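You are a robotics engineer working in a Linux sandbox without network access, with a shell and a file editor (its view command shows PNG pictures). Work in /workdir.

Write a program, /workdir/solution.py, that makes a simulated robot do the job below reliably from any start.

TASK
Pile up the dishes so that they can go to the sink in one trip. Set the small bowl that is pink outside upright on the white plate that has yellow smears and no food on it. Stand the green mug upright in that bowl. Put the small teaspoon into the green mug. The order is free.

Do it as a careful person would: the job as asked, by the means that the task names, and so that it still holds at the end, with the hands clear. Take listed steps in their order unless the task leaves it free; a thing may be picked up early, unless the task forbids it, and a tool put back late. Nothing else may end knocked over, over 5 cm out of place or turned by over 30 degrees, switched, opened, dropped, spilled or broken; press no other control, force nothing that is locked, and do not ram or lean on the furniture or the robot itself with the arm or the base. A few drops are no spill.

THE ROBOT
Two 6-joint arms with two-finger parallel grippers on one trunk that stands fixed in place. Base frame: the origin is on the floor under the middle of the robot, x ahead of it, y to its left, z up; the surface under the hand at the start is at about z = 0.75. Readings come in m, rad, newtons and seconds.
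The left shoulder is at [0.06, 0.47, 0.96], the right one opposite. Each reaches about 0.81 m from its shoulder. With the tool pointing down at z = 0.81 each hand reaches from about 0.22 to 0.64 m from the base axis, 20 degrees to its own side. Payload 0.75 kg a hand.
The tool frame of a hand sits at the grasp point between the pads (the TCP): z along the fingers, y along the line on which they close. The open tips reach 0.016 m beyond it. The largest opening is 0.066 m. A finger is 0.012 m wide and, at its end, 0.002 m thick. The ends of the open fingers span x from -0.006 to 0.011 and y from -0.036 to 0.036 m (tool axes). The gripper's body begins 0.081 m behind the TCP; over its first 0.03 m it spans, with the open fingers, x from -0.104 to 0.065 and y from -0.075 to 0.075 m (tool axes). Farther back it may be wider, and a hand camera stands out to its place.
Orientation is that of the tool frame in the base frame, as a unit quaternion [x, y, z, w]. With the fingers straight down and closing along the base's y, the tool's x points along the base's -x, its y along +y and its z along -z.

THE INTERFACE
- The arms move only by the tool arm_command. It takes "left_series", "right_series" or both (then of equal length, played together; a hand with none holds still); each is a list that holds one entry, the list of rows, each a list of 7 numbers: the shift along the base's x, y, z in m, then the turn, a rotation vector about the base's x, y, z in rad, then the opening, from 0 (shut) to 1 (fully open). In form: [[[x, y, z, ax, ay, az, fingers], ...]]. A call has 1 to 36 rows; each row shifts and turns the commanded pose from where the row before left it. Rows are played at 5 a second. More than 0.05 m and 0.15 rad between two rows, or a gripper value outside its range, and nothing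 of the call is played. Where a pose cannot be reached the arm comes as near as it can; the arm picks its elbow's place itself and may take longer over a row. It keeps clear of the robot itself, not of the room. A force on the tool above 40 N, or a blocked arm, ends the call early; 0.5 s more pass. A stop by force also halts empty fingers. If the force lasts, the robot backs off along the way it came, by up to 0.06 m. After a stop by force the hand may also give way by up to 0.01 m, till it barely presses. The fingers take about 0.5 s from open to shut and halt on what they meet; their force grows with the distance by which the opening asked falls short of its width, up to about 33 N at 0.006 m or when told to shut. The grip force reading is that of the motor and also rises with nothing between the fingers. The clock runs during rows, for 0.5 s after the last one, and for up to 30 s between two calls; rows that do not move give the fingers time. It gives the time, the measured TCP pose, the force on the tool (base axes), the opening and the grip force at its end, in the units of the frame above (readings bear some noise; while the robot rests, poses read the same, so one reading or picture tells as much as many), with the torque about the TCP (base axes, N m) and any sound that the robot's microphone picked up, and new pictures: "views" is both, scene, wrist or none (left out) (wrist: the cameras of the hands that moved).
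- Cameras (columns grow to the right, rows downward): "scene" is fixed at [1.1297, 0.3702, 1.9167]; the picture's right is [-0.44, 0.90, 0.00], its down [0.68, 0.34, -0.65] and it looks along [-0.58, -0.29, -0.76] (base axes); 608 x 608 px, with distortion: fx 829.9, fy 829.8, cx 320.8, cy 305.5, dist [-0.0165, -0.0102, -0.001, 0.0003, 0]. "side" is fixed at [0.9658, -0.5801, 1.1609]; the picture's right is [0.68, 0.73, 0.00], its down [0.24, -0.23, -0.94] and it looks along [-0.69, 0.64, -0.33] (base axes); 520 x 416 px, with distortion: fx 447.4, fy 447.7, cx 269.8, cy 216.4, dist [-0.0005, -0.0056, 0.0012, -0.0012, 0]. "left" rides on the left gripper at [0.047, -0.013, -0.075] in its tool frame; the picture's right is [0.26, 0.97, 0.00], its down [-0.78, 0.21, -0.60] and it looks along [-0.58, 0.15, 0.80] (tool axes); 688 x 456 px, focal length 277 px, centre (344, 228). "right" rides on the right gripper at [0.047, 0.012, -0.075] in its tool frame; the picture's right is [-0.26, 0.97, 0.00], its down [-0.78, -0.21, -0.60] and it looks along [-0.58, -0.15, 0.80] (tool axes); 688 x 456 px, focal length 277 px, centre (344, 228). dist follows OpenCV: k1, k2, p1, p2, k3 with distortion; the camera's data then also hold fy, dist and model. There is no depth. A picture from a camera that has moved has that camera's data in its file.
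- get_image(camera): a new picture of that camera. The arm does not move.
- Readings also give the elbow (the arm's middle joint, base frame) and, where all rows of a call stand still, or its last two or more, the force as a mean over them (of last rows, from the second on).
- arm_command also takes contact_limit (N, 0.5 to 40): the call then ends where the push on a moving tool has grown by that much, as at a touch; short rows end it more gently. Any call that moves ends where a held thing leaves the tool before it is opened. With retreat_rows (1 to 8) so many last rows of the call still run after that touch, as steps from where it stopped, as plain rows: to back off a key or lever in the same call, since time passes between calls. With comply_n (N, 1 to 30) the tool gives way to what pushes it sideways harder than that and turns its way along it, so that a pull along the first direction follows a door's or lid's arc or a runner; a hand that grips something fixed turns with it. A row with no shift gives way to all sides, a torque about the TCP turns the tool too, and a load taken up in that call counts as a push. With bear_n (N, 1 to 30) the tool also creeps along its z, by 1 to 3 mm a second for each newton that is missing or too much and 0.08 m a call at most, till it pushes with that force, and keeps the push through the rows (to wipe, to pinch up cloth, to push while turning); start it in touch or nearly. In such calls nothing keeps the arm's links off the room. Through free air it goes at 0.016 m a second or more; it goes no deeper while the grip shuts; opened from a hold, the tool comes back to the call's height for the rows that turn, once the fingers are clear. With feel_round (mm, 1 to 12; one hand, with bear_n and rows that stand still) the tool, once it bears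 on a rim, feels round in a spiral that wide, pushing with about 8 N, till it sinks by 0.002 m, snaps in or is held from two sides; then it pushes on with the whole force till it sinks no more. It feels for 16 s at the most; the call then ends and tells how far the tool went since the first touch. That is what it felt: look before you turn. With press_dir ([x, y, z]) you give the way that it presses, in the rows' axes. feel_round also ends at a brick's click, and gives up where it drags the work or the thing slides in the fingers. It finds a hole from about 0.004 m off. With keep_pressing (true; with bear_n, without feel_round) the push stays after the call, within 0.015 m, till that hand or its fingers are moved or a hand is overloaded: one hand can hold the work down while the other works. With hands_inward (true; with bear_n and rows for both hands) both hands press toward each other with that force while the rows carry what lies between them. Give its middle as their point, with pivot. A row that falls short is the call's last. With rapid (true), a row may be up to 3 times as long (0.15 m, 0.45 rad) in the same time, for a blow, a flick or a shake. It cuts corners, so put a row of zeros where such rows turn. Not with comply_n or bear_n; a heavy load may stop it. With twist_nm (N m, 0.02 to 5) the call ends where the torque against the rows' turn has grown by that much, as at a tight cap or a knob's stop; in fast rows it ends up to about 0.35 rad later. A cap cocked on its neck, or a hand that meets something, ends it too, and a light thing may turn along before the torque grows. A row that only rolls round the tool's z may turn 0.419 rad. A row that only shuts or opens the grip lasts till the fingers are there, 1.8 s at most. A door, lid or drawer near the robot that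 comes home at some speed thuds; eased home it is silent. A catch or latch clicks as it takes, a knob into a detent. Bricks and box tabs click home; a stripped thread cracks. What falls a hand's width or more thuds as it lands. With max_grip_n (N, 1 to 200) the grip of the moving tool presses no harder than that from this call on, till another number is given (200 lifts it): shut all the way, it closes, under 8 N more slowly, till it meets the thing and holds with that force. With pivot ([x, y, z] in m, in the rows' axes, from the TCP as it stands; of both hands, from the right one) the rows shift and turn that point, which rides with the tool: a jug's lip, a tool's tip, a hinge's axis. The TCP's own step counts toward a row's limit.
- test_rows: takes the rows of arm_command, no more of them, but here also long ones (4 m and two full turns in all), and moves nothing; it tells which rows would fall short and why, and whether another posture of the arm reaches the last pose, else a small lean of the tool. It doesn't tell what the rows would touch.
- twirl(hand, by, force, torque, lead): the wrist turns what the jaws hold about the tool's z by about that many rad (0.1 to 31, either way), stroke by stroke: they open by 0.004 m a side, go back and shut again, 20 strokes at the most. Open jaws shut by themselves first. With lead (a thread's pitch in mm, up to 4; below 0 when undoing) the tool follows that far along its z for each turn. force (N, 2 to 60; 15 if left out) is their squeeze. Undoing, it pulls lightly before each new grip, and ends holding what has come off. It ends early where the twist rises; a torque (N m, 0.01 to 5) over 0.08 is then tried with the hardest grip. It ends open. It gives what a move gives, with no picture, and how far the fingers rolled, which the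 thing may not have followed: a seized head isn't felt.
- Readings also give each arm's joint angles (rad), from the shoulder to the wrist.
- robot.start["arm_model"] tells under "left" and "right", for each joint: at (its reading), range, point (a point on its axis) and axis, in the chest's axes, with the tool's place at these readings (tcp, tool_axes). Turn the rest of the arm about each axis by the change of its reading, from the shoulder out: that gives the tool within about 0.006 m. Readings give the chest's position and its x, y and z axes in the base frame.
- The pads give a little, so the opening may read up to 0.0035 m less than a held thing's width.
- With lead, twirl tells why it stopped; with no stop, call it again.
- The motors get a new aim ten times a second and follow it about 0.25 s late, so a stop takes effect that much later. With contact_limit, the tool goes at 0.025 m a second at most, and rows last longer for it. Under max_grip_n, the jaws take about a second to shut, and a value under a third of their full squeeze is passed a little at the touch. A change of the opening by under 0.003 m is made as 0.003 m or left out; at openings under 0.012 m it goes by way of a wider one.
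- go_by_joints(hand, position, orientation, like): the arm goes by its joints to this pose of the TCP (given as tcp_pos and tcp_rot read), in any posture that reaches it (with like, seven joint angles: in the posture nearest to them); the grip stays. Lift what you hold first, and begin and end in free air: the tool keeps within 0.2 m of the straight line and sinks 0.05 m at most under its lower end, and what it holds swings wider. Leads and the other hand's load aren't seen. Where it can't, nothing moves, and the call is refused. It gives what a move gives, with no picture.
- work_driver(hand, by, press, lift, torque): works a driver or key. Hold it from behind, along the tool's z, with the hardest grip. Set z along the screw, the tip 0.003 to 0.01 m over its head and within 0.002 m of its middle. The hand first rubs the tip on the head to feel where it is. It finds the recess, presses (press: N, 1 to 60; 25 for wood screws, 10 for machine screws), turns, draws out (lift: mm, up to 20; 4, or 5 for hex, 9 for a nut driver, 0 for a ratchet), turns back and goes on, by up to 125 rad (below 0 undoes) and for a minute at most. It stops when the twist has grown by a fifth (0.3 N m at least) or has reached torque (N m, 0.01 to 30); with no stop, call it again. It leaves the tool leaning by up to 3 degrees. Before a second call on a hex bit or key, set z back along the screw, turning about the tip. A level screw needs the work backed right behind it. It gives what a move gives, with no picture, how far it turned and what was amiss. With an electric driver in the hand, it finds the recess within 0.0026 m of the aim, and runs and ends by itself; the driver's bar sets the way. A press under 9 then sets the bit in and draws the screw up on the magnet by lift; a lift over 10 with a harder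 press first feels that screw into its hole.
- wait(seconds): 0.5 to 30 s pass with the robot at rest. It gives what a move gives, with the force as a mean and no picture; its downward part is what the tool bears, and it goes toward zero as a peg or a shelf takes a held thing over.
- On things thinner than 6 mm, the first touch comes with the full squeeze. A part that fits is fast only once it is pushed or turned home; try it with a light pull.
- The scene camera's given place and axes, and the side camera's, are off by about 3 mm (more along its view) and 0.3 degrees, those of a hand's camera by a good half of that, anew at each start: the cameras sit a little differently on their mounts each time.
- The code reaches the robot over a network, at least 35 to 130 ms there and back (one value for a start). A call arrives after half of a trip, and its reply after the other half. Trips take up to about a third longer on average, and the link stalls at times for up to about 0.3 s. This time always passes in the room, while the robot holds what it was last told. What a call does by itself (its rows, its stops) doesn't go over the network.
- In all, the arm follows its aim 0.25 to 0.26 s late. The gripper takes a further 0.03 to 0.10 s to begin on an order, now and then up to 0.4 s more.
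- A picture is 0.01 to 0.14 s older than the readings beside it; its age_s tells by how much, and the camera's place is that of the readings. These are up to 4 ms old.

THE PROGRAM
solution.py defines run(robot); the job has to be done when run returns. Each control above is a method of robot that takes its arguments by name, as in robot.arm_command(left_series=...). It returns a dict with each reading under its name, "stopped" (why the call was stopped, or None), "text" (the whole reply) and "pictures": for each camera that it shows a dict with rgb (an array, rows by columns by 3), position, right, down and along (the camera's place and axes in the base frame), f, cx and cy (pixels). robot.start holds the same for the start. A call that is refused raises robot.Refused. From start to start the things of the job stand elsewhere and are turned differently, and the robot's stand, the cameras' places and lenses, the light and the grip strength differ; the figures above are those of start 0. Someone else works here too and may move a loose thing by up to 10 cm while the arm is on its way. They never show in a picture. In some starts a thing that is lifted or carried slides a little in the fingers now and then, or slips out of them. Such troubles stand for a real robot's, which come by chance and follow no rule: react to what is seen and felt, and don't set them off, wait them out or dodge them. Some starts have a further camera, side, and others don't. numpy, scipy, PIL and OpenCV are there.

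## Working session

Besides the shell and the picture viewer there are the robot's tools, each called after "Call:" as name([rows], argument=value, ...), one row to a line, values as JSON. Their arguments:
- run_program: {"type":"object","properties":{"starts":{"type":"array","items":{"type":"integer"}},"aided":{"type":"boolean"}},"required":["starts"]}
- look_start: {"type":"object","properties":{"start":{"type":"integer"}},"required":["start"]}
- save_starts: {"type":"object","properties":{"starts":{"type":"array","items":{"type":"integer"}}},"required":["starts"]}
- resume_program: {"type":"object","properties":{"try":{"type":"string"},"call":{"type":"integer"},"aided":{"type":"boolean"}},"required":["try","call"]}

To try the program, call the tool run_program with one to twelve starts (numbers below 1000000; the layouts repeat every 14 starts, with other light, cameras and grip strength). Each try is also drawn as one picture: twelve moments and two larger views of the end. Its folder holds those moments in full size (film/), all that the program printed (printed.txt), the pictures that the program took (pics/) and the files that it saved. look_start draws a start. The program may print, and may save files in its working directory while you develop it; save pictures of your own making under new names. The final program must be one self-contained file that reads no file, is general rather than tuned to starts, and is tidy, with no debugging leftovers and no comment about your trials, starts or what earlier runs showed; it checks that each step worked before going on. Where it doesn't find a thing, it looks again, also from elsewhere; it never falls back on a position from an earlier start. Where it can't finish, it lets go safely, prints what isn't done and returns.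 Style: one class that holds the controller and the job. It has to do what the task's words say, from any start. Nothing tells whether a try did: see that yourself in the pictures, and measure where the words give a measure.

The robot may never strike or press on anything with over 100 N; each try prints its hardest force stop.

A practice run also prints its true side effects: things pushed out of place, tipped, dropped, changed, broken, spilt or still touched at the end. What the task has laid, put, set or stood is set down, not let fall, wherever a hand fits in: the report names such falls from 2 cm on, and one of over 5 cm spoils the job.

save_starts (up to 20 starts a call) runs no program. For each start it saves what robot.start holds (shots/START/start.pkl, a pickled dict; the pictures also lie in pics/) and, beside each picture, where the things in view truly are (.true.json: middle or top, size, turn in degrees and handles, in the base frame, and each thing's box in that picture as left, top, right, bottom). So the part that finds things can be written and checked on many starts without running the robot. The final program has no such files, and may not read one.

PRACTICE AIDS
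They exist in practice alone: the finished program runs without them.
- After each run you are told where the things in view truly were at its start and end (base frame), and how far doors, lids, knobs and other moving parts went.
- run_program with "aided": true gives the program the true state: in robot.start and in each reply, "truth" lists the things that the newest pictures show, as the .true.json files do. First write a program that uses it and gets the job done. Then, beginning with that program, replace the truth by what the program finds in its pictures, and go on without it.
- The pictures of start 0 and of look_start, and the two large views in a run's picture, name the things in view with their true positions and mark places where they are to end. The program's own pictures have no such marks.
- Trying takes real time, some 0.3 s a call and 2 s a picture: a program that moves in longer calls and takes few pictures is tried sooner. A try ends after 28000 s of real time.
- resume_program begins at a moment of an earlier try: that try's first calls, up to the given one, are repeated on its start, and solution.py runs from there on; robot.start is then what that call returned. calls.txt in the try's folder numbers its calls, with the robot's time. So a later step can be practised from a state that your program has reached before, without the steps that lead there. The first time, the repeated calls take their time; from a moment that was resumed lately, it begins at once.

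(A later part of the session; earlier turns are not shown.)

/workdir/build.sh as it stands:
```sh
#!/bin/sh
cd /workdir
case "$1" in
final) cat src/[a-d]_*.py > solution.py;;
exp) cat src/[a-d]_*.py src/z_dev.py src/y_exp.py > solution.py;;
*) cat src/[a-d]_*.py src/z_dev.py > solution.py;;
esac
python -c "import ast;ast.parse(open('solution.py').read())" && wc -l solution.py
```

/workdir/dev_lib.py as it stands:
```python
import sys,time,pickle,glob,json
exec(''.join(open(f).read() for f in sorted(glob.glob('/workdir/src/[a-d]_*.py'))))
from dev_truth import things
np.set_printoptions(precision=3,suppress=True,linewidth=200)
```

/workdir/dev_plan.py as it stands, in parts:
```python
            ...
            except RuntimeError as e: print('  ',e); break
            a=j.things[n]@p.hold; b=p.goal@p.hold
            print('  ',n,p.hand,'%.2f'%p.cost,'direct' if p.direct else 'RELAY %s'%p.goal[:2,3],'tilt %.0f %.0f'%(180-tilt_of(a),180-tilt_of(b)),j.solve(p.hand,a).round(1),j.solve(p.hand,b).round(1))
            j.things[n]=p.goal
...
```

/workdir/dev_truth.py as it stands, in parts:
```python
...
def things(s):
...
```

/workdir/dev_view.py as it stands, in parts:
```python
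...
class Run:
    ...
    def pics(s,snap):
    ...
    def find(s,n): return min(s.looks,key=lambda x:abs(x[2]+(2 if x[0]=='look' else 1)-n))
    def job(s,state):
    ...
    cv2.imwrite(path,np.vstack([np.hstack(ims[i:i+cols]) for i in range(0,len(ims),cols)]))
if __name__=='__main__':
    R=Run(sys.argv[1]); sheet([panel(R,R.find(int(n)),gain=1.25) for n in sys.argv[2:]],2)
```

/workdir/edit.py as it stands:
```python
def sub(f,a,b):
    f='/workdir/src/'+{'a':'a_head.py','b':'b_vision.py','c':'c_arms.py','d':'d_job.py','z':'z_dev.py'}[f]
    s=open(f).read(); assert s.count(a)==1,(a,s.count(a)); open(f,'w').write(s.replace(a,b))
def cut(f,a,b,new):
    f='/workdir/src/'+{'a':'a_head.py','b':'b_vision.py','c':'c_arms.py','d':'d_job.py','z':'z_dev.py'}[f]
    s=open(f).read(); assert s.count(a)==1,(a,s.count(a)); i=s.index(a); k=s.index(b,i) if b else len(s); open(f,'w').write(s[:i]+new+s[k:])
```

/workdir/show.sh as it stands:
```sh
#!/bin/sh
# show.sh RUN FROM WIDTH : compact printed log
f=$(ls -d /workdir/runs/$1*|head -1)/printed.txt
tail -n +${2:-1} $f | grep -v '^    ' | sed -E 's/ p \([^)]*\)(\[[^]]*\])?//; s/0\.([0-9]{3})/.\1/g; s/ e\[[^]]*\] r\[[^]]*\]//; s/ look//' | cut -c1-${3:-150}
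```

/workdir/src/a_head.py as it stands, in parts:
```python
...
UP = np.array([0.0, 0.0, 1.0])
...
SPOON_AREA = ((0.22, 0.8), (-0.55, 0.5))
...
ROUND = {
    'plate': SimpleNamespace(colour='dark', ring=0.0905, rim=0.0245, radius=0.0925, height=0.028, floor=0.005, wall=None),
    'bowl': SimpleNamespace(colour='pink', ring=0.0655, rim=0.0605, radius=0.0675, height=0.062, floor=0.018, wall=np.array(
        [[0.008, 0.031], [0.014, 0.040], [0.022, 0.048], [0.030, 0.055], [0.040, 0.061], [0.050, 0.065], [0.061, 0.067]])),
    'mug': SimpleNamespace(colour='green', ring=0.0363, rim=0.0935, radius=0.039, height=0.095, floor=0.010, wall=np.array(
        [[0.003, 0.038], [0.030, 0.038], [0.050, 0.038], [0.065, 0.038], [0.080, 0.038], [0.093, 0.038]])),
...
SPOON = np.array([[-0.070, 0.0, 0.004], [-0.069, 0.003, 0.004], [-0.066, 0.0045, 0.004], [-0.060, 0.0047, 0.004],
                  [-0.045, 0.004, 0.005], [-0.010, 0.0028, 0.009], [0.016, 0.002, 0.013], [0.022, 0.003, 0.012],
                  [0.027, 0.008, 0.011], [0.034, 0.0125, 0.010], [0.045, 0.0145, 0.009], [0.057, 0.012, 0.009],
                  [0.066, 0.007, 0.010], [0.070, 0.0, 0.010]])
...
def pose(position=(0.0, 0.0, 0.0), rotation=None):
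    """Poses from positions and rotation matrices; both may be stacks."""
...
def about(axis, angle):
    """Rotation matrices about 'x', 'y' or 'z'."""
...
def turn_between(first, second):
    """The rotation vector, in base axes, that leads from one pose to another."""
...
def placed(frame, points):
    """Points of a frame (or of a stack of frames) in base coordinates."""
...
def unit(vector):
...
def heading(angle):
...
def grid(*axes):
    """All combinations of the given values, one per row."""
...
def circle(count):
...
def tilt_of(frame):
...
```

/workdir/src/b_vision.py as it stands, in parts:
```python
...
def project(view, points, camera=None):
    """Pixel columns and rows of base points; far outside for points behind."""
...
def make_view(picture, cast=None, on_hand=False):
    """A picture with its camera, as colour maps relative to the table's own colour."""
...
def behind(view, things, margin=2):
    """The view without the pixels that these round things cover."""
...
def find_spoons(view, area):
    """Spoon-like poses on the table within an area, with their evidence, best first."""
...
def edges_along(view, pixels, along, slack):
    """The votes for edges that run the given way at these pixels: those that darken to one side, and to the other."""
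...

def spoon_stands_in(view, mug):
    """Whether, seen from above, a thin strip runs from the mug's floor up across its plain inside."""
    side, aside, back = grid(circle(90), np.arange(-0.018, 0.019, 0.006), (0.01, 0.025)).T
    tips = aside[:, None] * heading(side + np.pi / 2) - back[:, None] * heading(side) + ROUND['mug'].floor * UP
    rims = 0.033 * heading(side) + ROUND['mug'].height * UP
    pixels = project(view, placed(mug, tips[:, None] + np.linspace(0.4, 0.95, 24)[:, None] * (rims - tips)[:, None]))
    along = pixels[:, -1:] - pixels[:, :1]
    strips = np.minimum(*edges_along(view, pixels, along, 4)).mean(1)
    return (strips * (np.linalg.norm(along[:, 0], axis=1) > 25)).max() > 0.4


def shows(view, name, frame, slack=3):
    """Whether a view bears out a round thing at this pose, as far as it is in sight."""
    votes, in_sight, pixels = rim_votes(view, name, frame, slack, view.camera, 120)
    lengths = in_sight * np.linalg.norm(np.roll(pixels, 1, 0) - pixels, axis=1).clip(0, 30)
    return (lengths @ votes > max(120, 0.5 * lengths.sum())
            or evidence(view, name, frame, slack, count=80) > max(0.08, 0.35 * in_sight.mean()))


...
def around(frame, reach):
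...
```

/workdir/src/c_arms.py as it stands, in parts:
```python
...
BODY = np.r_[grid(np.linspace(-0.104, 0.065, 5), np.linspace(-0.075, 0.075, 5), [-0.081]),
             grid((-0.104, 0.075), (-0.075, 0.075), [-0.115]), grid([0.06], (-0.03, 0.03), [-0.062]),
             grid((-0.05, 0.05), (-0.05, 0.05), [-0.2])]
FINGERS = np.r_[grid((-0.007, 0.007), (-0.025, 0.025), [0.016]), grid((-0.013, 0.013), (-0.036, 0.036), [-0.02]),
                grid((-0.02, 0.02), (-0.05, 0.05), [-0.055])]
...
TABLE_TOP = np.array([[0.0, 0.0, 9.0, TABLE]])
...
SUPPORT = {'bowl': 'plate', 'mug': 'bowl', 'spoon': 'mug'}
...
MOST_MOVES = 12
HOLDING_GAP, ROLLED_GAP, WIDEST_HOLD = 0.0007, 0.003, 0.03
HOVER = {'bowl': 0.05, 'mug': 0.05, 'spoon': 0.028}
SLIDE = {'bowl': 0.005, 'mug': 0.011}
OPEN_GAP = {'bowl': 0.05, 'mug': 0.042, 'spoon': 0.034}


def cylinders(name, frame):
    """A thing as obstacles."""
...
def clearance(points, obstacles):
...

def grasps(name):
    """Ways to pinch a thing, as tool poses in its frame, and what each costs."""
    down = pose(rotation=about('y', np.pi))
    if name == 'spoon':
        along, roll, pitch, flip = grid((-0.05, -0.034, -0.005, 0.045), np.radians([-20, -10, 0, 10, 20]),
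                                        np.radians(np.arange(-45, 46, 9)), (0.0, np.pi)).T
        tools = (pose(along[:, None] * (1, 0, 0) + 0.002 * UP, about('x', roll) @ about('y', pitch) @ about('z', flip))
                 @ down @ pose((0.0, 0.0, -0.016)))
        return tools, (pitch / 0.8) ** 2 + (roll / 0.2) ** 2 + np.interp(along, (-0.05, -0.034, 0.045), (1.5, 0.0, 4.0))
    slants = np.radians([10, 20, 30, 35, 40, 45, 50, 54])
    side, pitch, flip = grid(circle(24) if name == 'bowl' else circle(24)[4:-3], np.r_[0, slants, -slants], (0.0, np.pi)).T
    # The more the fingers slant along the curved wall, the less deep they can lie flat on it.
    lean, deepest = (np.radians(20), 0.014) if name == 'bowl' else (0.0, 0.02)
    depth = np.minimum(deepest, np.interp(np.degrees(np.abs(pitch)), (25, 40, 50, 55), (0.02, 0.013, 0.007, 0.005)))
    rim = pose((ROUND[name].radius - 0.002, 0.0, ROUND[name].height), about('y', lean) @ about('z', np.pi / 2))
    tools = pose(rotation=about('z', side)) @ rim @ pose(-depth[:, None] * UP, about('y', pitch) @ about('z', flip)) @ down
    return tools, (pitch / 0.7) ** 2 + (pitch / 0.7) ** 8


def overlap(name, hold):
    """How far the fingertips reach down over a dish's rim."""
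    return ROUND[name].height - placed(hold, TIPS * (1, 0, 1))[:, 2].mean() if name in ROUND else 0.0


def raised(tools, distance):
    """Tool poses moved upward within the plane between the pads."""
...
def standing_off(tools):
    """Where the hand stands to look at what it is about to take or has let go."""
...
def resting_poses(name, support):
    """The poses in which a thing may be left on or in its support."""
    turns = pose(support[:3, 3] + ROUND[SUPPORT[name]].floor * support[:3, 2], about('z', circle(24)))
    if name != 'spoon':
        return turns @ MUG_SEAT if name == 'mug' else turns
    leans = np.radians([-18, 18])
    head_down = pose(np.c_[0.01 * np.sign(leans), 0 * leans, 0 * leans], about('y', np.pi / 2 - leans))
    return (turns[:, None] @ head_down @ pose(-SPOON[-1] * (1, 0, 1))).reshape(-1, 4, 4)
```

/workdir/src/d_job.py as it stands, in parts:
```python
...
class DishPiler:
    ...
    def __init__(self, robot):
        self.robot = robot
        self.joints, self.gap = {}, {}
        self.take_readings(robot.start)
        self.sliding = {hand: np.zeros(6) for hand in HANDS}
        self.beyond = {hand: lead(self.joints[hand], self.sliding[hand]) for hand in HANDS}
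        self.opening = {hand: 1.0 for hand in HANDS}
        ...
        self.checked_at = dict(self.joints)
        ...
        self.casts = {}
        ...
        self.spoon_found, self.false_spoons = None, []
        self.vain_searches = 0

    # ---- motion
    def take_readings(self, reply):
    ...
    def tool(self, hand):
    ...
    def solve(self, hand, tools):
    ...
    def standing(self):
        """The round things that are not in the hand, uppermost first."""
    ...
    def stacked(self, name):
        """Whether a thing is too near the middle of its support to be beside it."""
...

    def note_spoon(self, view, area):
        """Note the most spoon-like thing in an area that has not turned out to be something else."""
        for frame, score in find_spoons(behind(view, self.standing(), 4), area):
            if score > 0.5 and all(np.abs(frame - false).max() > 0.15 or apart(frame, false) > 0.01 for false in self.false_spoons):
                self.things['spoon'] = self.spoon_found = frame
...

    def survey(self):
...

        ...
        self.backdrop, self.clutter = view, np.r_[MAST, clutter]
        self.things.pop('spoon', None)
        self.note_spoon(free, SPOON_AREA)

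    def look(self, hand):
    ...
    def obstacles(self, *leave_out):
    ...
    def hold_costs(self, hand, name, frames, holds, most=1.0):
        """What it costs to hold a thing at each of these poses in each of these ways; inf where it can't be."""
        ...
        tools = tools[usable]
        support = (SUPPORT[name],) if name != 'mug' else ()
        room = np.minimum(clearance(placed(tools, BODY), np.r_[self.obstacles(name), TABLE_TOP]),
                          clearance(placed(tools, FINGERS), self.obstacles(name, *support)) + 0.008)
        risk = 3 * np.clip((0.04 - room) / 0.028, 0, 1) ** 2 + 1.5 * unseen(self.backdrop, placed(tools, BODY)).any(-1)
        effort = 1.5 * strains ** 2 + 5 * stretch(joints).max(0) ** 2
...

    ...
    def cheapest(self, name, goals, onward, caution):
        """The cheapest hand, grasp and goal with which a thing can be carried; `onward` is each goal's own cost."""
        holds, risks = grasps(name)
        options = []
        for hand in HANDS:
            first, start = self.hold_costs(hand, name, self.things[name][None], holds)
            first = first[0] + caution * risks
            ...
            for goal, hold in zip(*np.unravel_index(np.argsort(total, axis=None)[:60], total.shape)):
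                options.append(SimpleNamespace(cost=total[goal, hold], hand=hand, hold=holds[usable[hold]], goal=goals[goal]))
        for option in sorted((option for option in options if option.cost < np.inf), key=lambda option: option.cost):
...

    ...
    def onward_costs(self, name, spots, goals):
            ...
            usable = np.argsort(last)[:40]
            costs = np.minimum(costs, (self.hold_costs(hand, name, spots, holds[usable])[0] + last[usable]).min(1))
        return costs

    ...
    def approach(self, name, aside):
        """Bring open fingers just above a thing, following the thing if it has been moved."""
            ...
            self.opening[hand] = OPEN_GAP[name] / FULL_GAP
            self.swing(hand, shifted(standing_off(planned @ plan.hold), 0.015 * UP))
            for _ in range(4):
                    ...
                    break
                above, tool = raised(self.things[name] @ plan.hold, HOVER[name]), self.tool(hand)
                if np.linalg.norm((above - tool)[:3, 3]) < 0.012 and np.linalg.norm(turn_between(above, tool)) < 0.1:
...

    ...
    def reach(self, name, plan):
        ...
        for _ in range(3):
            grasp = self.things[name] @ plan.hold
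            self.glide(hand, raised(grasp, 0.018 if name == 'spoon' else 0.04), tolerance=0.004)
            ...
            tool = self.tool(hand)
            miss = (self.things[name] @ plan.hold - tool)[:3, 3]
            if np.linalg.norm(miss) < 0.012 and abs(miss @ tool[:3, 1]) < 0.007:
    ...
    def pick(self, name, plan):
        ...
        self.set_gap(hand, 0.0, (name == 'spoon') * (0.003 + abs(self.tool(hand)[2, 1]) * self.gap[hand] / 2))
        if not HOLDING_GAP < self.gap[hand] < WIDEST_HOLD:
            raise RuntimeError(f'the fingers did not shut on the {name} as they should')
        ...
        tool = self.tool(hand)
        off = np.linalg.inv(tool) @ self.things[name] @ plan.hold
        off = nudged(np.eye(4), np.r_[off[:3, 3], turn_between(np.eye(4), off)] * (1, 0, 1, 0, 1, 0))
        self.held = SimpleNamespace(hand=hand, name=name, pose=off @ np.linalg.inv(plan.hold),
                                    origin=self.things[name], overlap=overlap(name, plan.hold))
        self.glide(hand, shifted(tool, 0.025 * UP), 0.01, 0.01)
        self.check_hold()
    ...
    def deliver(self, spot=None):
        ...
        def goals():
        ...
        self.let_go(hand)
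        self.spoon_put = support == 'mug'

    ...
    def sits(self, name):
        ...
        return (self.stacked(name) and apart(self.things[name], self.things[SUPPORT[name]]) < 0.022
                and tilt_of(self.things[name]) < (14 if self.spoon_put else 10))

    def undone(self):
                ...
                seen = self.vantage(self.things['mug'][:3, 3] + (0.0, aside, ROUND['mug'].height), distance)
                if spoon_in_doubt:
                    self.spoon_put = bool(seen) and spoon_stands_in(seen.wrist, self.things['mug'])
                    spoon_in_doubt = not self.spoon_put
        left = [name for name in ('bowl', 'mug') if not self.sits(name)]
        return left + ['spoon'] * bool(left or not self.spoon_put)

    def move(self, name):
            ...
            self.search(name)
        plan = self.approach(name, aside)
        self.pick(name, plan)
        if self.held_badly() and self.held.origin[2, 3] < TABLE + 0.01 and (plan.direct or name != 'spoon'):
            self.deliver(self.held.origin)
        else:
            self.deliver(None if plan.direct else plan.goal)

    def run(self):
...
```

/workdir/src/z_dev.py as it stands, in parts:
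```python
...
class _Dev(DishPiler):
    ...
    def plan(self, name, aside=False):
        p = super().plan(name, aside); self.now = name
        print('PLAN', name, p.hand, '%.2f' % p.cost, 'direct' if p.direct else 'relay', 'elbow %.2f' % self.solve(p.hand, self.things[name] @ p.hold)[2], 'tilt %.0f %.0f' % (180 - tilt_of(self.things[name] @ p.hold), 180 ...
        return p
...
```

```bash
cd /workdir && cat > dev_k6.py <<'E'
from dev_view import *
for d in sorted(glob.glob('runs/*/log.pkl')):
    tag=d.split('/')[1]
    if int(tag[:3])<int(sys.argv[1]): continue
    R=Run(tag)
    L=[s for s in R.looks if s[0]=='look' and s[4]['held'] and s[4]['held'].name=='spoon' and s[5]['spoon']['tilt']>50 and 0.85<s[5]['spoon']['centre'][2]<0.9]
    if not L: continue
    sn=L[-1]; n0=sn[2]; hand=sn[1]; j=R.job(sn[4]); seq=[]
    for n,name,kw,rep in R.log:
        if n0<n<=n0+14 and name=='arm_command' and hand+'_series' in kw:
            T=rep['truth']; T=T['things'] if isinstance(T,dict) else T
            m=[t for t in T if t['name']=='mug' and t['centre'][2]>0.81]; s=[t for t in T if t['name']=='teaspoon']
            rows=np.array(kw[hand+'_series'][0])
            if m and s: seq.append((np.ptp(rows[:,6])>0.05,np.array(rep[hand+'_tcp_pos']),m[0],s[0],rep))
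    k=[i for i,x in enumerate(seq) if x[0]]
    if not k: continue
    a,b=seq[k[0]-1],seq[k[0]]
    j.take_readings(a[4]); t=j.tool(hand)
    axis=np.array(a[2]['centre'])-0.019*heading(np.radians(a[2]['yaw']))
    off=(np.array(a[3]['centre'])-axis); lean=unit(-(t@j.held.pose)[:3,0]*(1,1,0)); side=np.cross(UP,lean)
    print(tag[2:],'mT %d->%2d'%(a[2]['tilt'],b[2]['tilt']),'foot %.0f->%.0f'%tuple(1000*(x[3]['foot_top_z'][0]-0.77) for x in (a,b)),'sT %d->%d'%(a[3]['tilt'],b[3]['tilt']),'spoon ctr lean/side %3.0f %3.0f'%(1000*off@lean,1000*off@side),'tool d',np.round(1000*(b[1]-a[1]),1),'tooltilt %.0f'%(180-tilt_of(t)),'tip z %.0f'%(1000*(placed(t,0.016*UP[None])[0,2]-0.868)),'fwd.lean %.1f'%(unit(t[:3,2]*(1,1,0))@lean))
E
python dev_k6.py 13
```

```text
3_start28 mT 3-> 2 foot 84->1 sT 88->59 spoon ctr lean/side  -3  29 tool d [-1.4 -2.7 -2.9] tooltilt 63 tip z 13 fwd.lean 1.0
3_start30 mT 4-> 4 foot 6->5 sT 72->67 spoon ctr lean/side   9   7 tool d [ 0.4 -0.3 -0.5] tooltilt 61 tip z 10 fwd.lean 1.0
3_start31 mT 2-> 0 foot 12->4 sT 73->67 spoon ctr lean/side  14  14 tool d [ 0.6 -0.1 -2.4] tooltilt 72 tip z 10 fwd.lean 1.0
3_start32 mT 1-> 1 foot 12->6 sT 76->69 spoon ctr lean/side  16  -7 tool d [ 0.5  0.2 -0.9] tooltilt 73 tip z 10 fwd.lean 1.0
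3_start33 mT 4-> 4 foot 11->6 sT 74->63 spoon ctr lean/side   3  10 tool d [ 0.2 -0.2 -2.1] tooltilt 60 tip z 8 fwd.lean 1.0
3_start35 mT 16->19 foot 2->-2 sT 84->66 spoon ctr lean/side  20  -9 tool d [-0.6 -1.  -3.8] tooltilt 49 tip z 5 fwd.lean 1.0
3_start38 mT 6-> 6 foot 12->5 sT 74->66 spoon ctr lean/side   9  -4 tool d [-0.2 -0.7 -1. ] tooltilt 52 tip z 13 fwd.lean 1.0
3_start39 mT 4-> 4 foot 9->8 sT 80->73 spoon ctr lean/side  17   4 tool d [ 0.4 -0.1 -3.1] tooltilt 63 tip z 12 fwd.lean 1.0
3_start40 mT 10->10 foot 8->5 sT 73->68 spoon ctr lean/side  13  -3 tool d [-0.1  0.5  0.3] tooltilt 35 tip z 4 fwd.lean 1.0
3_start41 mT 5-> 5 foot 12->4 sT 74->63 spoon ctr lean/side  -3  -1 tool d [-0.3 -0.5 -2.1] tooltilt 61 tip z 11 fwd.lean 1.0
4_start42 mT 2-> 2 foot 10->5 sT 75->69 spoon ctr lean/side  13  10 tool d [-0.6 -0.9 -1.6] tooltilt 75 tip z 11 fwd.lean 1.0
4_start43 mT 1-> 1 foot 11->6 sT 76->70 spoon ctr lean/side  15   6 tool d [-1.1 -0.9 -2.5] tooltilt 46 tip z 11 fwd.lean 1.0
4_start45 mT 2-> 2 foot 8->7 sT 76->72 spoon ctr lean/side  20 -10 tool d [-0.1  0.7 -3.7] tooltilt 64 tip z 8 fwd.lean 1.0
4_start46 mT 2-> 2 foot 9->6 sT 74->71 spoon ctr lean/side  16  -6 tool d [-0.3 -0.3 -2.4] tooltilt 49 tip z 7 fwd.lean 1.0
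4_start48 mT 1-> 1 foot 12->5 sT 74->65 spoon ctr lean/side   7   4 tool d [ 0.5  0.3 -0.4] tooltilt 64 tip z 14 fwd.lean 1.0
4_start49 mT 4-> 4 foot 9->7 sT 73->67 spoon ctr lean/side  19  -3 tool d [-0.8 -0.7 -1.6] tooltilt 61 tip z 10 fwd.lean 1.0
4_start50 mT 2-> 2 foot 8->7 sT 71->68 spoon ctr lean/side  16   4 tool d [-0.3 -1.4 -1.1] tooltilt 62 tip z 12 fwd.lean 1.0
4_start51 mT 5-> 5 foot 18->2 sT 75->68 spoon ctr lean/side   7  -2 tool d [-0.2 -0.8 -0.2] tooltilt 66 tip z 19 fwd.lean 1.0
4_start52 mT 4-> 4 foot 13->8 sT 77->69 spoon ctr lean/side  15   2 tool d [ 0.4  0.4 -1.3] tooltilt 63 tip z 12 fwd.lean 1.0
4_start53 mT 4-> 4 foot 6->5 sT 73->67 spoon ctr lean/side  11   3 tool d [-0.1 -0.8 -3.1] tooltilt 62 tip z 9 fwd.lean 1.0
5_start44 mT 3-> 3 foot 9->5 sT 71->62 spoon ctr lean/side   7   4 tool d [-0.1  0.  -1.4] tooltilt 61 tip z 7 fwd.lean 1.0
5_start55 mT 5-> 5 foot 14->9 sT 78->73 spoon ctr lean/side  15   3 tool d [-0.3  0.  -1.7] tooltilt 71 tip z 10 fwd.lean 1.0
5_start56 mT 4-> 4 foot 9->7 sT 75->69 spoon ctr lean/side   8  -4 tool d [0.2 0.  0. ] tooltilt 45 tip z 10 fwd.lean 1.0
5_start57 mT 5-> 5 foot 12->8 sT 77->66 spoon ctr lean/side  10  -2 tool d [-0.1 -0.3 -1.7] tooltilt 56 tip z 11 fwd.lean 1.0
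5_start58 mT 6->16 foot 9->-1 sT 75->66 spoon ctr lean/side  17  11 tool d [-0.9  0.2 -1.8] tooltilt 53 tip z 10 fwd.lean 1.0
5_start59 mT 2-> 2 foot 10->6 sT 77->65 spoon ctr lean/side   8  -7 tool d [ 0.1  0.8 -0.6] tooltilt 78 tip z 13 fwd.lean 1.0
5_start60 mT 2-> 8 foot 10->6 sT 85->68 spoon ctr lean/side  14  -1 tool d [-0.2  0.1 -0.6] tooltilt 82 tip z 16 fwd.lean 1.0
5_start61 mT 3-> 3 foot 9->5 sT 73->65 spoon ctr lean/side  10   8 tool d [0.5 0.4 0.5] tooltilt 55 tip z 8 fwd.lean 1.0
5_start62 mT 4->11 foot 9->4 sT 76->65 spoon ctr lean/side  26  -1 tool d [-0.2 -0.2 -2.6] tooltilt 62 tip z 8 fwd.lean 1.0
5_start63 mT 2->10 foot 6->-1 sT 68->65 spoon ctr lean/side  12   1 tool d [ 0.5 -0.8 -6.8] tooltilt 69 tip z 10 fwd.lean 1.0
```

```bash
cd /workdir && python - <<'E'
from edit import *
cut('c','def grasps(name):','def overlap(','''def grasps(name):
    """Ways to pinch a thing: tool poses in its frame before and after the fingers shut, and what each costs."""
    down = pose(rotation=about('y', np.pi))
    if name == 'spoon':
        # The light spoon turns into line with pads that come at it askew.
        along, skew, pitch, flip = grid((-0.054, -0.042, -0.028, -0.005, 0.045), np.radians(np.arange(-45, 46, 15)),
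                                        np.radians(np.arange(-45, 46, 9)), (0.0, np.pi)).T
        pinch = pose(along[:, None] * (1, 0, 0) + 0.002 * UP)
        tools = pose(rotation=about('y', pitch) @ about('z', flip)) @ down @ pose((0.0, 0.0, -0.016))
        place = np.interp(along, (-0.054, -0.042, -0.028, -0.005, 0.045), (1.0, 0.0, 0.6, 1.0, 5.0))
        risks = (pitch / 0.8) ** 2 + (skew / 0.55) ** 2 * np.where(along > 0.02, 4, 1) + place
        return pinch @ pose(rotation=about('z', skew)) @ tools, pinch @ tools, risks
    slants = np.radians([10, 20, 30, 35, 40, 45, 50, 54])
    side, pitch, flip = grid(circle(24) if name == 'bowl' else circle(24)[4:-3], np.r_[0, slants, -slants], (0.0, np.pi)).T
    # The more the fingers slant along the curved wall, the less deep they can lie flat on it.
    lean, deepest = (np.radians(20), 0.014) if name == 'bowl' else (0.0, 0.02)
    depth = np.minimum(deepest, np.interp(np.degrees(np.abs(pitch)), (25, 40, 50, 55), (0.02, 0.013, 0.007, 0.005)))
    rim = pose((ROUND[name].radius - 0.002, 0.0, ROUND[name].height), about('y', lean) @ about('z', np.pi / 2))
    tools = pose(rotation=about('z', side)) @ rim @ pose(-depth[:, None] * UP, about('y', pitch) @ about('z', flip)) @ down
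    return tools, tools, (pitch / 0.7) ** 2 + (pitch / 0.7) ** 8


''')
sub('c',"0.01 * np.sign(leans)","0.016 * np.sign(leans)")
sub('c',"HOLDING_GAP, ROLLED_GAP, WIDEST_HOLD = 0.0007, 0.003, 0.03","HOLDING_GAP, ROLLED_GAP = 0.0007, 0.003\nWIDEST_HOLD = {'bowl': 0.018, 'mug': 0.018, 'spoon': 0.034}")
sub('c',"'spoon': 0.034}\n\n\n","'spoon': 0.042}\n\n\n")
sub('d',"< WIDEST_HOLD:","< WIDEST_HOLD[name]:")
sub('d',"""        holds, risks = grasps(name)
        options = []""","""        takes, holds, risks = grasps(name)
        options = []""")
sub('d',"self.hold_costs(hand, name, self.things[name][None], holds)","self.hold_costs(hand, name, self.things[name][None], takes)")
sub('d',"""                options.append(SimpleNamespace(cost=total[goal, hold], hand=hand, hold=holds[usable[hold]], goal=goals[goal]))""",
"""                options.append(SimpleNamespace(cost=total[goal, hold], hand=hand, goal=goals[goal],
                                               take=takes[usable[hold]], hold=holds[usable[hold]]))""")
sub('d',"""        holds, risks = grasps(name)
        costs = np.full(len(spots), np.inf)""","""        takes, holds, risks = grasps(name)
        costs = np.full(len(spots), np.inf)""")
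sub('d',"self.hold_costs(hand, name, spots, holds[usable])[0]","self.hold_costs(hand, name, spots, takes[usable])[0]")
sub('d',"standing_off(planned @ plan.hold)","standing_off(planned @ plan.take)")
sub('d',"raised(self.things[name] @ plan.hold, HOVER[name])","raised(self.things[name] @ plan.take, HOVER[name])")
sub('d',"grasp = self.things[name] @ plan.hold","grasp = self.things[name] @ plan.take")
sub('d',"miss = (self.things[name] @ plan.hold - tool)","miss = (self.things[name] @ plan.take - tool)")
sub('d',"off = np.linalg.inv(tool) @ self.things[name] @ plan.hold","off = np.linalg.inv(tool) @ self.things[name] @ plan.take")
sub('d',"""        self.held = SimpleNamespace(hand=hand, name=name, pose=off @ np.linalg.inv(plan.hold),
                                    origin=self.things[name], overlap=overlap(name, plan.hold))
""","""        self.held = SimpleNamespace(hand=hand, name=name, pose=off @ np.linalg.inv(plan.hold), overlap=overlap(name, plan.hold),
                                    origin=self.things[name] @ plan.take @ np.linalg.inv(plan.hold))
""")
# fingers over the rim
sub('d',"""        support = (SUPPORT[name],) if name != 'mug' else ()
        room = np.minimum(clearance(placed(tools, BODY), np.r_[self.obstacles(name), TABLE_TOP]),
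                          clearance(placed(tools, FINGERS), self.obstacles(name, *support)) + 0.008)
""","""        fingers = self.obstacles(name, 'plate') if name == 'bowl' else self.obstacles(name)
        room = np.minimum(clearance(placed(tools, BODY), np.r_[self.obstacles(name), TABLE_TOP]),
                          clearance(placed(tools, FINGERS), fingers) + (0.025 if hanging.any() else 0.008))
""")
sub('z',"'tilt %.0f %.0f' % (180 - tilt_of(self.things[name] @ p.hold), 180 - tilt_of(p.goal @ p.hold))","'tilt %.0f %.0f' % (180 - tilt_of(self.things[name] @ p.hold), 180 - tilt_of(p.goal @ p.hold)), 'along %.0f skew %.0f' % (1000 * placed(p.hold, 0.016 * UP[None])[0, 0], np.degrees(turn_between(p.hold, p.take)[2])) if name == 'spoon' else ''")
sub('z',"self.solve(p.hand, self.things[name] @ p.hold)[2]","self.solve(p.hand, self.things[name] @ p.take)[2]")
E
sed -i "s/a=j.things\[n\]@p.hold;/a=j.things[n]@p.take;/; s/j.solve(p.hand,a).round(1),j.solve(p.hand,b).round(1))/'elbow %.2f %.2f'%(j.solve(p.hand,a)[2],j.solve(p.hand,b)[2]),'along %.0f skew %.0f' % (1000 * placed(p.hold, 0.016 * UP[None])[0, 0], np.degrees(turn_between(p.hold, p.take)[2])) if n=='spoon' else '')/; s/print('  clutter'.*/print(s,end='')/; s/print('  times.*/pass/" dev_plan.py
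python dev_plan.py 0 1 2 3 4 5 6 7 8 9 10 11 12 13 | grep -v -E "^   mug|^\[|^ \[" | sed -E 's/   bowl.*//' | cut -c1-120
```

```text
0
   spoon right 7.26 RELAY [ 0.47 -0.2 ] tilt 36 36 elbow 0.83 1.64 along -5 skew -30
   spoon right 0.94 direct tilt 9 63 elbow 1.18 1.33 along -42 skew 0
1
   spoon right 0.31 direct tilt 18 54 elbow 1.10 1.52 along -42 skew 0
2
   spoon right 5.98 RELAY [ 0.47 -0.1 ] tilt 36 36 elbow 1.08 1.21 along -5 skew 15
   spoon right 0.57 direct tilt 0 72 elbow 0.99 1.99 along -42 skew 0
3
   spoon right 5.97 RELAY [ 0.47 -0.3 ] tilt 36 36 elbow 0.96 1.76 along -42 skew 0
   spoon right 1.51 direct tilt 0 72 elbow 1.66 2.16 along -42 skew -15
4
   spoon right 5.13 RELAY [ 0.52 -0.2 ] tilt 27 27 elbow 1.03 1.34 along -42 skew 30
   spoon right 0.84 direct tilt 0 72 elbow 0.99 1.16 along -42 skew 0
5
   spoon right 1.33 direct tilt 18 54 elbow 0.91 1.51 along -42 skew 0
6
   spoon right 5.03 RELAY [ 0.47 -0.15] tilt 27 27 elbow 0.91 1.53 along -5 skew -15
   spoon right 1.22 direct tilt 0 72 elbow 1.02 2.05 along -42 skew 0
7
   spoon right 0.83 direct tilt 27 45 elbow 1.00 2.12 along -42 skew 15
8
   spoon right 5.94 RELAY [ 0.32 -0.  ] tilt 27 27 elbow 1.34 1.06 along -5 skew -30
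   spoon right 0.41 direct tilt 9 63 elbow 1.13 1.79 along -42 skew 0
9
   spoon right 0.35 direct tilt 9 63 elbow 1.31 2.06 along -42 skew 0
10
   spoon right 0.56 direct tilt 9 63 elbow 0.97 2.03 along -42 skew -15
11
   spoon right 0.30 direct tilt 9 63 elbow 1.23 1.59 along -42 skew 0
12
   spoon right 2.19 direct tilt 36 36 elbow 0.98 1.83 along -42 skew 30
13
   spoon right 4.16 RELAY [ 0.47 -0.25] tilt 27 27 elbow 0.99 1.74 along -28 skew 0
   spoon right 0.99 direct tilt 9 63 elbow 1.32 1.84 along -42 skew 0
MB 504
```

```bash
cd /workdir && python - <<'E'
from edit import *
cut('b','def spoon_stands_in(','def shows(','''def spoon_in_mug(view, mug):
    """The pose of a spoon that, seen from above, runs as a thin strip from the mug's floor up across its plain inside, or None."""
    side, aside, back = grid(circle(90), np.arange(-0.018, 0.019, 0.006), (0.01, 0.025)).T
    tips = aside[:, None] * heading(side + np.pi / 2) - back[:, None] * heading(side) + ROUND['mug'].floor * UP
    rims = 0.033 * heading(side) + ROUND['mug'].height * UP
    pixels = project(view, placed(mug, tips[:, None] + np.linspace(0.4, 0.95, 24)[:, None] * (rims - tips)[:, None]))
    along = pixels[:, -1:] - pixels[:, :1]
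    strips = np.minimum(*edges_along(view, pixels, along, 4)).mean(1) * (np.linalg.norm(along[:, 0], axis=1) > 25)
    best = strips.argmax()
    if strips[best] < 0.4:
        return None
    down = unit(tips[best] - rims[best])
    across = unit(np.cross(UP, down))
    return mug @ pose(tips[best] - SPOON[-1, 0] * down, np.c_[down, across, np.cross(down, across)])


''')
sub('d',"""                if spoon_in_doubt:
                    self.spoon_put = bool(seen) and spoon_stands_in(seen.wrist, self.things['mug'])
                    spoon_in_doubt = not self.spoon_put
""","""                if spoon_in_doubt:
                    spoon = seen and spoon_in_mug(seen.wrist, self.things['mug'])
                    self.spoon_put, spoon_in_doubt = spoon is not None, spoon is None
                    if self.spoon_put:
                        self.things['spoon'] = spoon
""")
sub('d',"tilt_of(self.things[name]) < (14 if self.spoon_put else 10))","tilt_of(self.things[name]) < 10 + 2 * self.reseatings)")
sub('d',"        self.vain_searches = 0\n","        self.vain_searches, self.reseatings = 0, 0\n")
sub('d',"""        plan = self.approach(name, aside)
        self.pick(name, plan)
""","""        plan = self.approach(name, aside)
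        if name == 'mug' and self.stacked(name):
            self.reseatings += 1
            if self.spoon_put:
                del self.things['spoon']
        self.pick(name, plan)
""")
sub('d',"self.spoon_put = support == 'mug'","self.spoon_put |= support == 'mug'")
E
./build.sh; python dev_view.py 015_start55 105 120; ./show.sh 015_start60 1 110 | grep -E "PLAN|Trouble|SLIDE|s\*" | head -30
```

```text
1630 solution.py
PLAN bowl left 0.01 direct elbow 1.87 tilt 20 20
PLAN mug left 1.64 direct elbow 1.19 tilt 30 30
50 SLIDE mug [ -2. -10.   2.] g.0061 T3 z.894
PLAN spoon right 5.70 relay elbow 1.04 tilt 29 29
85 116s r S:bmp W: g.0068 s* (.533 -.082 .770 t1)[-6 8 -1 T0]
86 SLIDE spoon [ 7. -8. 19.] g.0000 T13 z.757
Trouble: the right arm was stopped: stopped in row 1 (right hand): the held thing left the tool; the commanded
PLAN spoon right 5.62 relay elbow 1.06 tilt 29 29
PLAN spoon right 3.98 direct elbow 0.91 tilt 17 72
116 165s r S:bmp W: g.0015 s* (.495 -.121 .767 t0)[7 4 -3 T81]
120 168s r S:bmp W: g.0015 s* (.497 -.117 .775 t1)[6 5 2 T82]
123 169s r S:bmp W: g.0015 s* (.496 -.116 .771 t0)[7 4 3 T82]
PLAN spoon right 4.57 direct elbow 1.05 tilt 13 81
153 212s r S:bmp W: g.0015 s* (.498 -.130 .773 t1)[3 4 -5 T80]
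154 SLIDE spoon [ 2. -2.  8.] g.0015 T80 z.785
157 214s r S:bmp W: g.0015 s* (.499 -.126 .774 t1)[3 4 3 T80]
160 216s r S:bmp W: g.0015 s* (.496 -.127 .770 t1)[3 5 3 T80]
PLAN spoon right 4.11 direct elbow 0.94 tilt 9 81
190 259s r S:bmp W: g.0072 s* (.507 -.133 .774 t2)[5 4 0 T19]
192 SLIDE spoon [-3. -1. -3.] g.0015 T98 z.996
194 269s r S:bmp W: g.0015 s* (.356 -.000 .998 t72)[3 -0 3 T98]
Trouble: the spoon has rolled in the fingers
198 272s r S:bmp W: g.0015 s* (.357 .001 1.025 t72)[5 0 3 T98]
205 285s r S:bmp W: g.0013 s* (.504 -.130 .770 t3)[5 6 10 T94]
208 287s r S:bmp W: g.0015 s* (.501 -.126 .770 t3)[4 6 10 T95]
PLAN spoon right 3.95 direct elbow 0.91 tilt 9 81
238 330s r S:bmp W: g.0072 s* (.516 -.138 .769 t1)[6 2 2 T4]
242 339s r S:bmp W: g.0072 s* (.351 -.003 .996 t72)[9 -1 2 T85]
246 342s r S:bmp W: g.0072 s* (.354 -.003 .956 t72)[8 -2 1 T84]
249 346s r S:p W: g.0072 s* (.355 -.005 .867 t72)[8 -4 -0 T85]
```

View /workdir/viz/a.png

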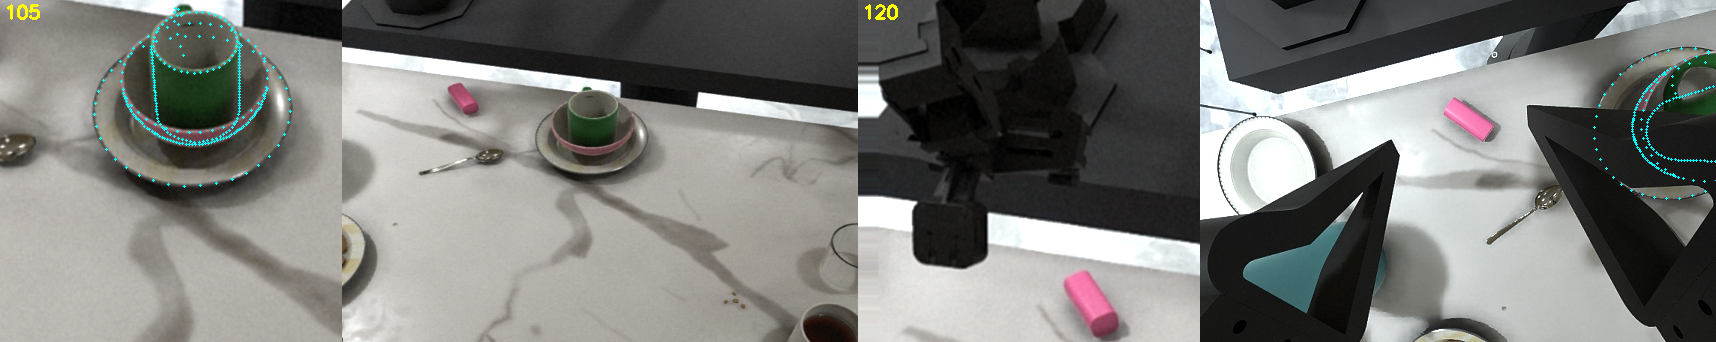

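```bash
cd /workdir && python - <<'E'
from edit import *
sub('d',"def note_spoon(self, view, area):","def note_spoon(self, view, area, least=0.5):")
sub('d',"if score > 0.5 and all(","if score > least and all(")
sub('d',"""        self.things.pop('spoon', None)
        self.note_spoon(free, SPOON_AREA)
""","""        known = self.things.pop('spoon', None)
        if not self.note_spoon(free, SPOON_AREA) and known is not None and not self.spoon_put:
            self.note_spoon(free, around(known, 0.07), 0.2)
""")
E
./build.sh
python - <<'E'
import os; os.chdir('/workdir')
exec(open('dev_view.py').read().split("if __name__")[0])
R=Run('015_start55'); sn=R.find(105); j=R.job(sn[3]); v=make_view(R.pics(sn)['scene'])
print([(f[:2,3],round(s,2)) for f,s in find_spoons(behind(v,j.standing(),4),around(j.things['spoon'],0.07))])
E
```

```text
1631 solution.py
[(array([ 0.433, -0.243]), np.float32(0.37)), (array([ 0.444, -0.258]), np.float32(0.33)), (array([ 0.441, -0.244]), np.float32(0.26)), (array([ 0.393, -0.242]), np.float32(0.19)), (array([ 0.398, -0.234]), np.float32(0.17)), (array([ 0.412, -0.231]), np.float32(0.11))]
```

Call:
run_program(starts=[54,47,68,75,70,64,66,72,74,77,76,82], aided=true)

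```text
start 54: the program ran to its end; ended at 169 s after 112 calls; force stops 0; side effects: none; picture: runs/016_start54/film.png
truly, at the start (base frame, m): small bowl middle [0.432, 0.154, 0.781], turned 103.0 degrees; curry plate middle [0.291, -0.086, 0.764], turned -72.0 degrees; mug middle [0.517, -0.064, 0.797], turned -84.0 degrees; teaspoon middle [0.653, -0.121, 0.757], turned -19.0 degrees; toothpick holder middle [0.279, -0.311, 0.764], turned -46.0 degrees; holder cap middle [0.255, -0.334, 0.764], turned -49.0 degrees; tumbler middle [0.53, 0.345, 0.796], turned -90.0 degrees; bread crumb middle [0.61, 0.2, 0.752], turned -90.0 degrees; bread crumb middle [0.617, 0.211, 0.752], turned 10.0 degrees; jug lid middle [0.482, -0.552, 0.97], turned 28.0 degrees
truly, at the end (base frame, m): small bowl middle [0.294, -0.088, 0.786], turned 76.0 degrees; curry plate middle [0.291, -0.086, 0.764], turned -72.0 degrees; mug middle [0.298, -0.096, 0.822], turned -73.0 degrees; teaspoon middle [0.273, -0.071, 0.843], turned -16.0 degrees; jug lid middle [0.482, -0.552, 0.97], turned 28.0 degrees; water jug middle [0.46, -0.564, 0.859], turned 28.0 degrees; holder cap middle [0.255, -0.334, 0.764], turned -49.0 degrees; toothpick holder middle [0.279, -0.311, 0.764], turned -46.0 degrees; yoghurt plate middle [0.296, -0.655, 0.764], turned -15.0 degrees; jug lid middle [0.551, -0.72, 0.997], turned 2.0 degrees; tumbler middle [0.53, 0.345, 0.796], turned -90.0 degrees
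thing left the tool; the comma
103 SLIDE spoon [14. -3. -2.] g0.0000 T62 z0.843
Trouble: the right arm was stopped: stopped in row 2 (right hand): the held thing left the tool; the commanded pose is now the measured one
108 156s SURVEY m (0.291 -0.076 0.772 t5)[-5 -0 -3 T5] b (0.290 -0.088 0.755 t0)[-4 0 0 T0] p (0.287 -0.085 0.750 t0)[-4 1 0 T0]
111 162s look l S:bmp W:bmp e[-8, 3, 2] r[-2.1, 1.2, 1.7] g0.0660 
UNDONE []
                                                                                                                                                                                                                                                                                                                                                                                                                                                                                                                                                                                                                                                                                                                                                                                                                                                                                                                                                                                                                                                                                                                                                                                                                                                                                                                                                                                                                                                                                                                                                                                                                                                                                                                                                                                                                                                                                                                                                                                                                                                      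                          
TILTS {'b': 0, 'p': 0, 'm': 5, 's': 62}
END calls 112 clock 168.5 cpu 16

start 47: the program ran to its end; ended at 187 s after 115 calls; force stops 0; side effects: none; picture: runs/016_start47/film.png
truly, at the start (base frame, m): small bowl middle [0.389, 0.251, 0.781], turned 11.0 degrees; curry plate middle [0.382, -0.108, 0.764], turned -100.0 degrees; mug middle [0.454, 0.084, 0.797], turned -3.0 degrees; teaspoon middle [0.619, -0.108, 0.757], turned 7.0 degrees; toothpick holder middle [0.279, -0.311, 0.764], turned -46.0 degrees; holder cap middle [0.254, -0.334, 0.764], turned -49.0 degrees; tumbler middle [0.53, 0.345, 0.796], turned -90.0 degrees
truly, at the end (base frame, m): small bowl middle [0.381, -0.115, 0.786], turned -35.0 degrees; curry plate middle [0.382, -0.108, 0.764], turned -100.0 degrees; mug middle [0.391, -0.121, 0.819], turned -35.0 degrees; teaspoon middle [0.368, -0.089, 0.835], turned -85.0 degrees; jug lid middle [0.482, -0.552, 0.97], turned 28.0 degrees; water jug middle [0.46, -0.564, 0.859], turned 28.0 degrees; holder cap middle [0.254, -0.334, 0.764], turned -49.0 degrees; toothpick holder middle [0.279, -0.311, 0.764], turned -46.0 degrees; yoghurt plate middle [0.296, -0.655, 0.764], turned -15.0 degrees; jug lid middle [0.551, -0.72, 0.997], turned 2.0 degrees; water jug middle [0.529, -0.721, 0.869], turned 2.0 degrees; tumbler middle [0.53, 0.345, 0.796], turned -90.0 degrees
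, -4, -10] r[-2.3, 0.4, -0.1] g0.0081 s* (0.376 -0.106 0.954 t72)[4 -7 3 T73]
103 160s look r S:bmp W:m e[-2, -4, -10] r[-2.7, 0.4, -0.0] g0.0081 s* (0.378 -0.104 0.869 t72)[5 -8 1 T74]
107 land [10.4  5.6  0.6 -2.8]
111 175s SURVEY m (0.377 -0.122 0.773 t5)[0 -7 3 T10] b (0.382 -0.122 0.755 t0)[1 -7 -0 T0] p (0.383 -0.115 0.750 t0)[1 -7 -0 T0]
114 181s look r S:bmp W:bmp e[6, -6, 0] r[-2.6, -1.7, 0.3] g0.0660 
UNDONE []
                                                                                                                                                                                                                                                                                                                                                                                                                                                                                                                                                                                                                                                                                                                                                                                                                                                                                                                                                                                                                                                                                                                                                                                                                                                                                                                                                                                                                                                                                                                                                                                                                                                                                                                                                                                                                                                                                                                                                                                                                                                       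                         
TILTS {'b': 0, 'p': 0, 'm': 10, 's': 59}
END calls 115 clock 187.3 cpu 18

start 68: the program ran to its end; ended at 206 s after 144 calls; force stops 0; side effects: none; picture: runs/016_start68/film.png
truly, at the start (base frame, m): small bowl middle [0.432, 0.154, 0.781], turned 103.0 degrees; curry plate middle [0.291, -0.086, 0.764], turned -72.0 degrees; mug middle [0.517, -0.064, 0.797], turned -84.0 degrees; teaspoon middle [0.653, -0.121, 0.757], turned -19.0 degrees; toothpick holder middle [0.279, -0.311, 0.764], turned -46.0 degrees; tumbler middle [0.53, 0.345, 0.796], turned -90.0 degrees; holder cap middle [0.255, -0.334, 0.764], turned -49.0 degrees; bread crumb middle [0.61, 0.2, 0.752], turned -90.0 degrees; bread crumb middle [0.617, 0.211, 0.752], turned 10.0 degrees; mug middle [0.665, 0.325, 0.797], turned 110.0 degrees
truly, at the end (base frame, m): small bowl middle [0.299, -0.086, 0.786], turned 68.0 degrees; curry plate middle [0.291, -0.086, 0.764], turned -72.0 degrees; mug middle [0.304, -0.093, 0.821], turned -51.0 degrees; teaspoon middle [0.272, -0.073, 0.844], turned -13.0 degrees; jug lid middle [0.482, -0.552, 0.97], turned 28.0 degrees; water jug middle [0.46, -0.564, 0.859], turned 28.0 degrees; holder cap middle [0.255, -0.334, 0.764], turned -49.0 degrees; toothpick holder middle [0.279, -0.311, 0.764], turned -46.0 degrees; yoghurt plate middle [0.296, -0.655, 0.764], turned -15.0 degrees; jug lid middle [0.551, -0.72, 0.997], turned 2.0 degrees; tumbler middle [0.53, 0.345, 0.796], turned -90.0 degrees
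r S:bmp W: e[0, 2, -2] r[1.0, -0.1, 0.6] g0.0082 s* (0.283 -0.064 0.955 t72)[2 1 -1 T73]
132 179s look r S:bmp W: e[0, 2, -2] r[1.0, -0.1, 0.6] g0.0082 s* (0.280 -0.061 0.870 t72)[1 2 -1 T73]
136 land [10.2  6.8  2.5 -1. ]
140 193s SURVEY m (0.294 -0.073 0.774 t6)[-1 0 -1 T9] b (0.300 -0.082 0.755 t0)[1 4 0 T0] p (0.294 -0.081 0.750 t0)[3 5 -0 T0]
143 200s look l S:bmp W:bmp e[0, 4, 6] r[-1.5, 1.1, 2.3] g0.0656 
UNDONE []
                                                                                                                                                                                                                                                                                                                                                                                                                                                                                                                                                                                                                                                                                                                                                                                                                                                                                                                                                                                                                                                                                                                                                                                                                                                                                                                                                                                                                                                                                                                                                                                                                                                                                                                                                                                                                                                                                                                                                                                                                                                      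                          
TILTS {'b': 0, 'p': 0, 'm': 9, 's': 67}
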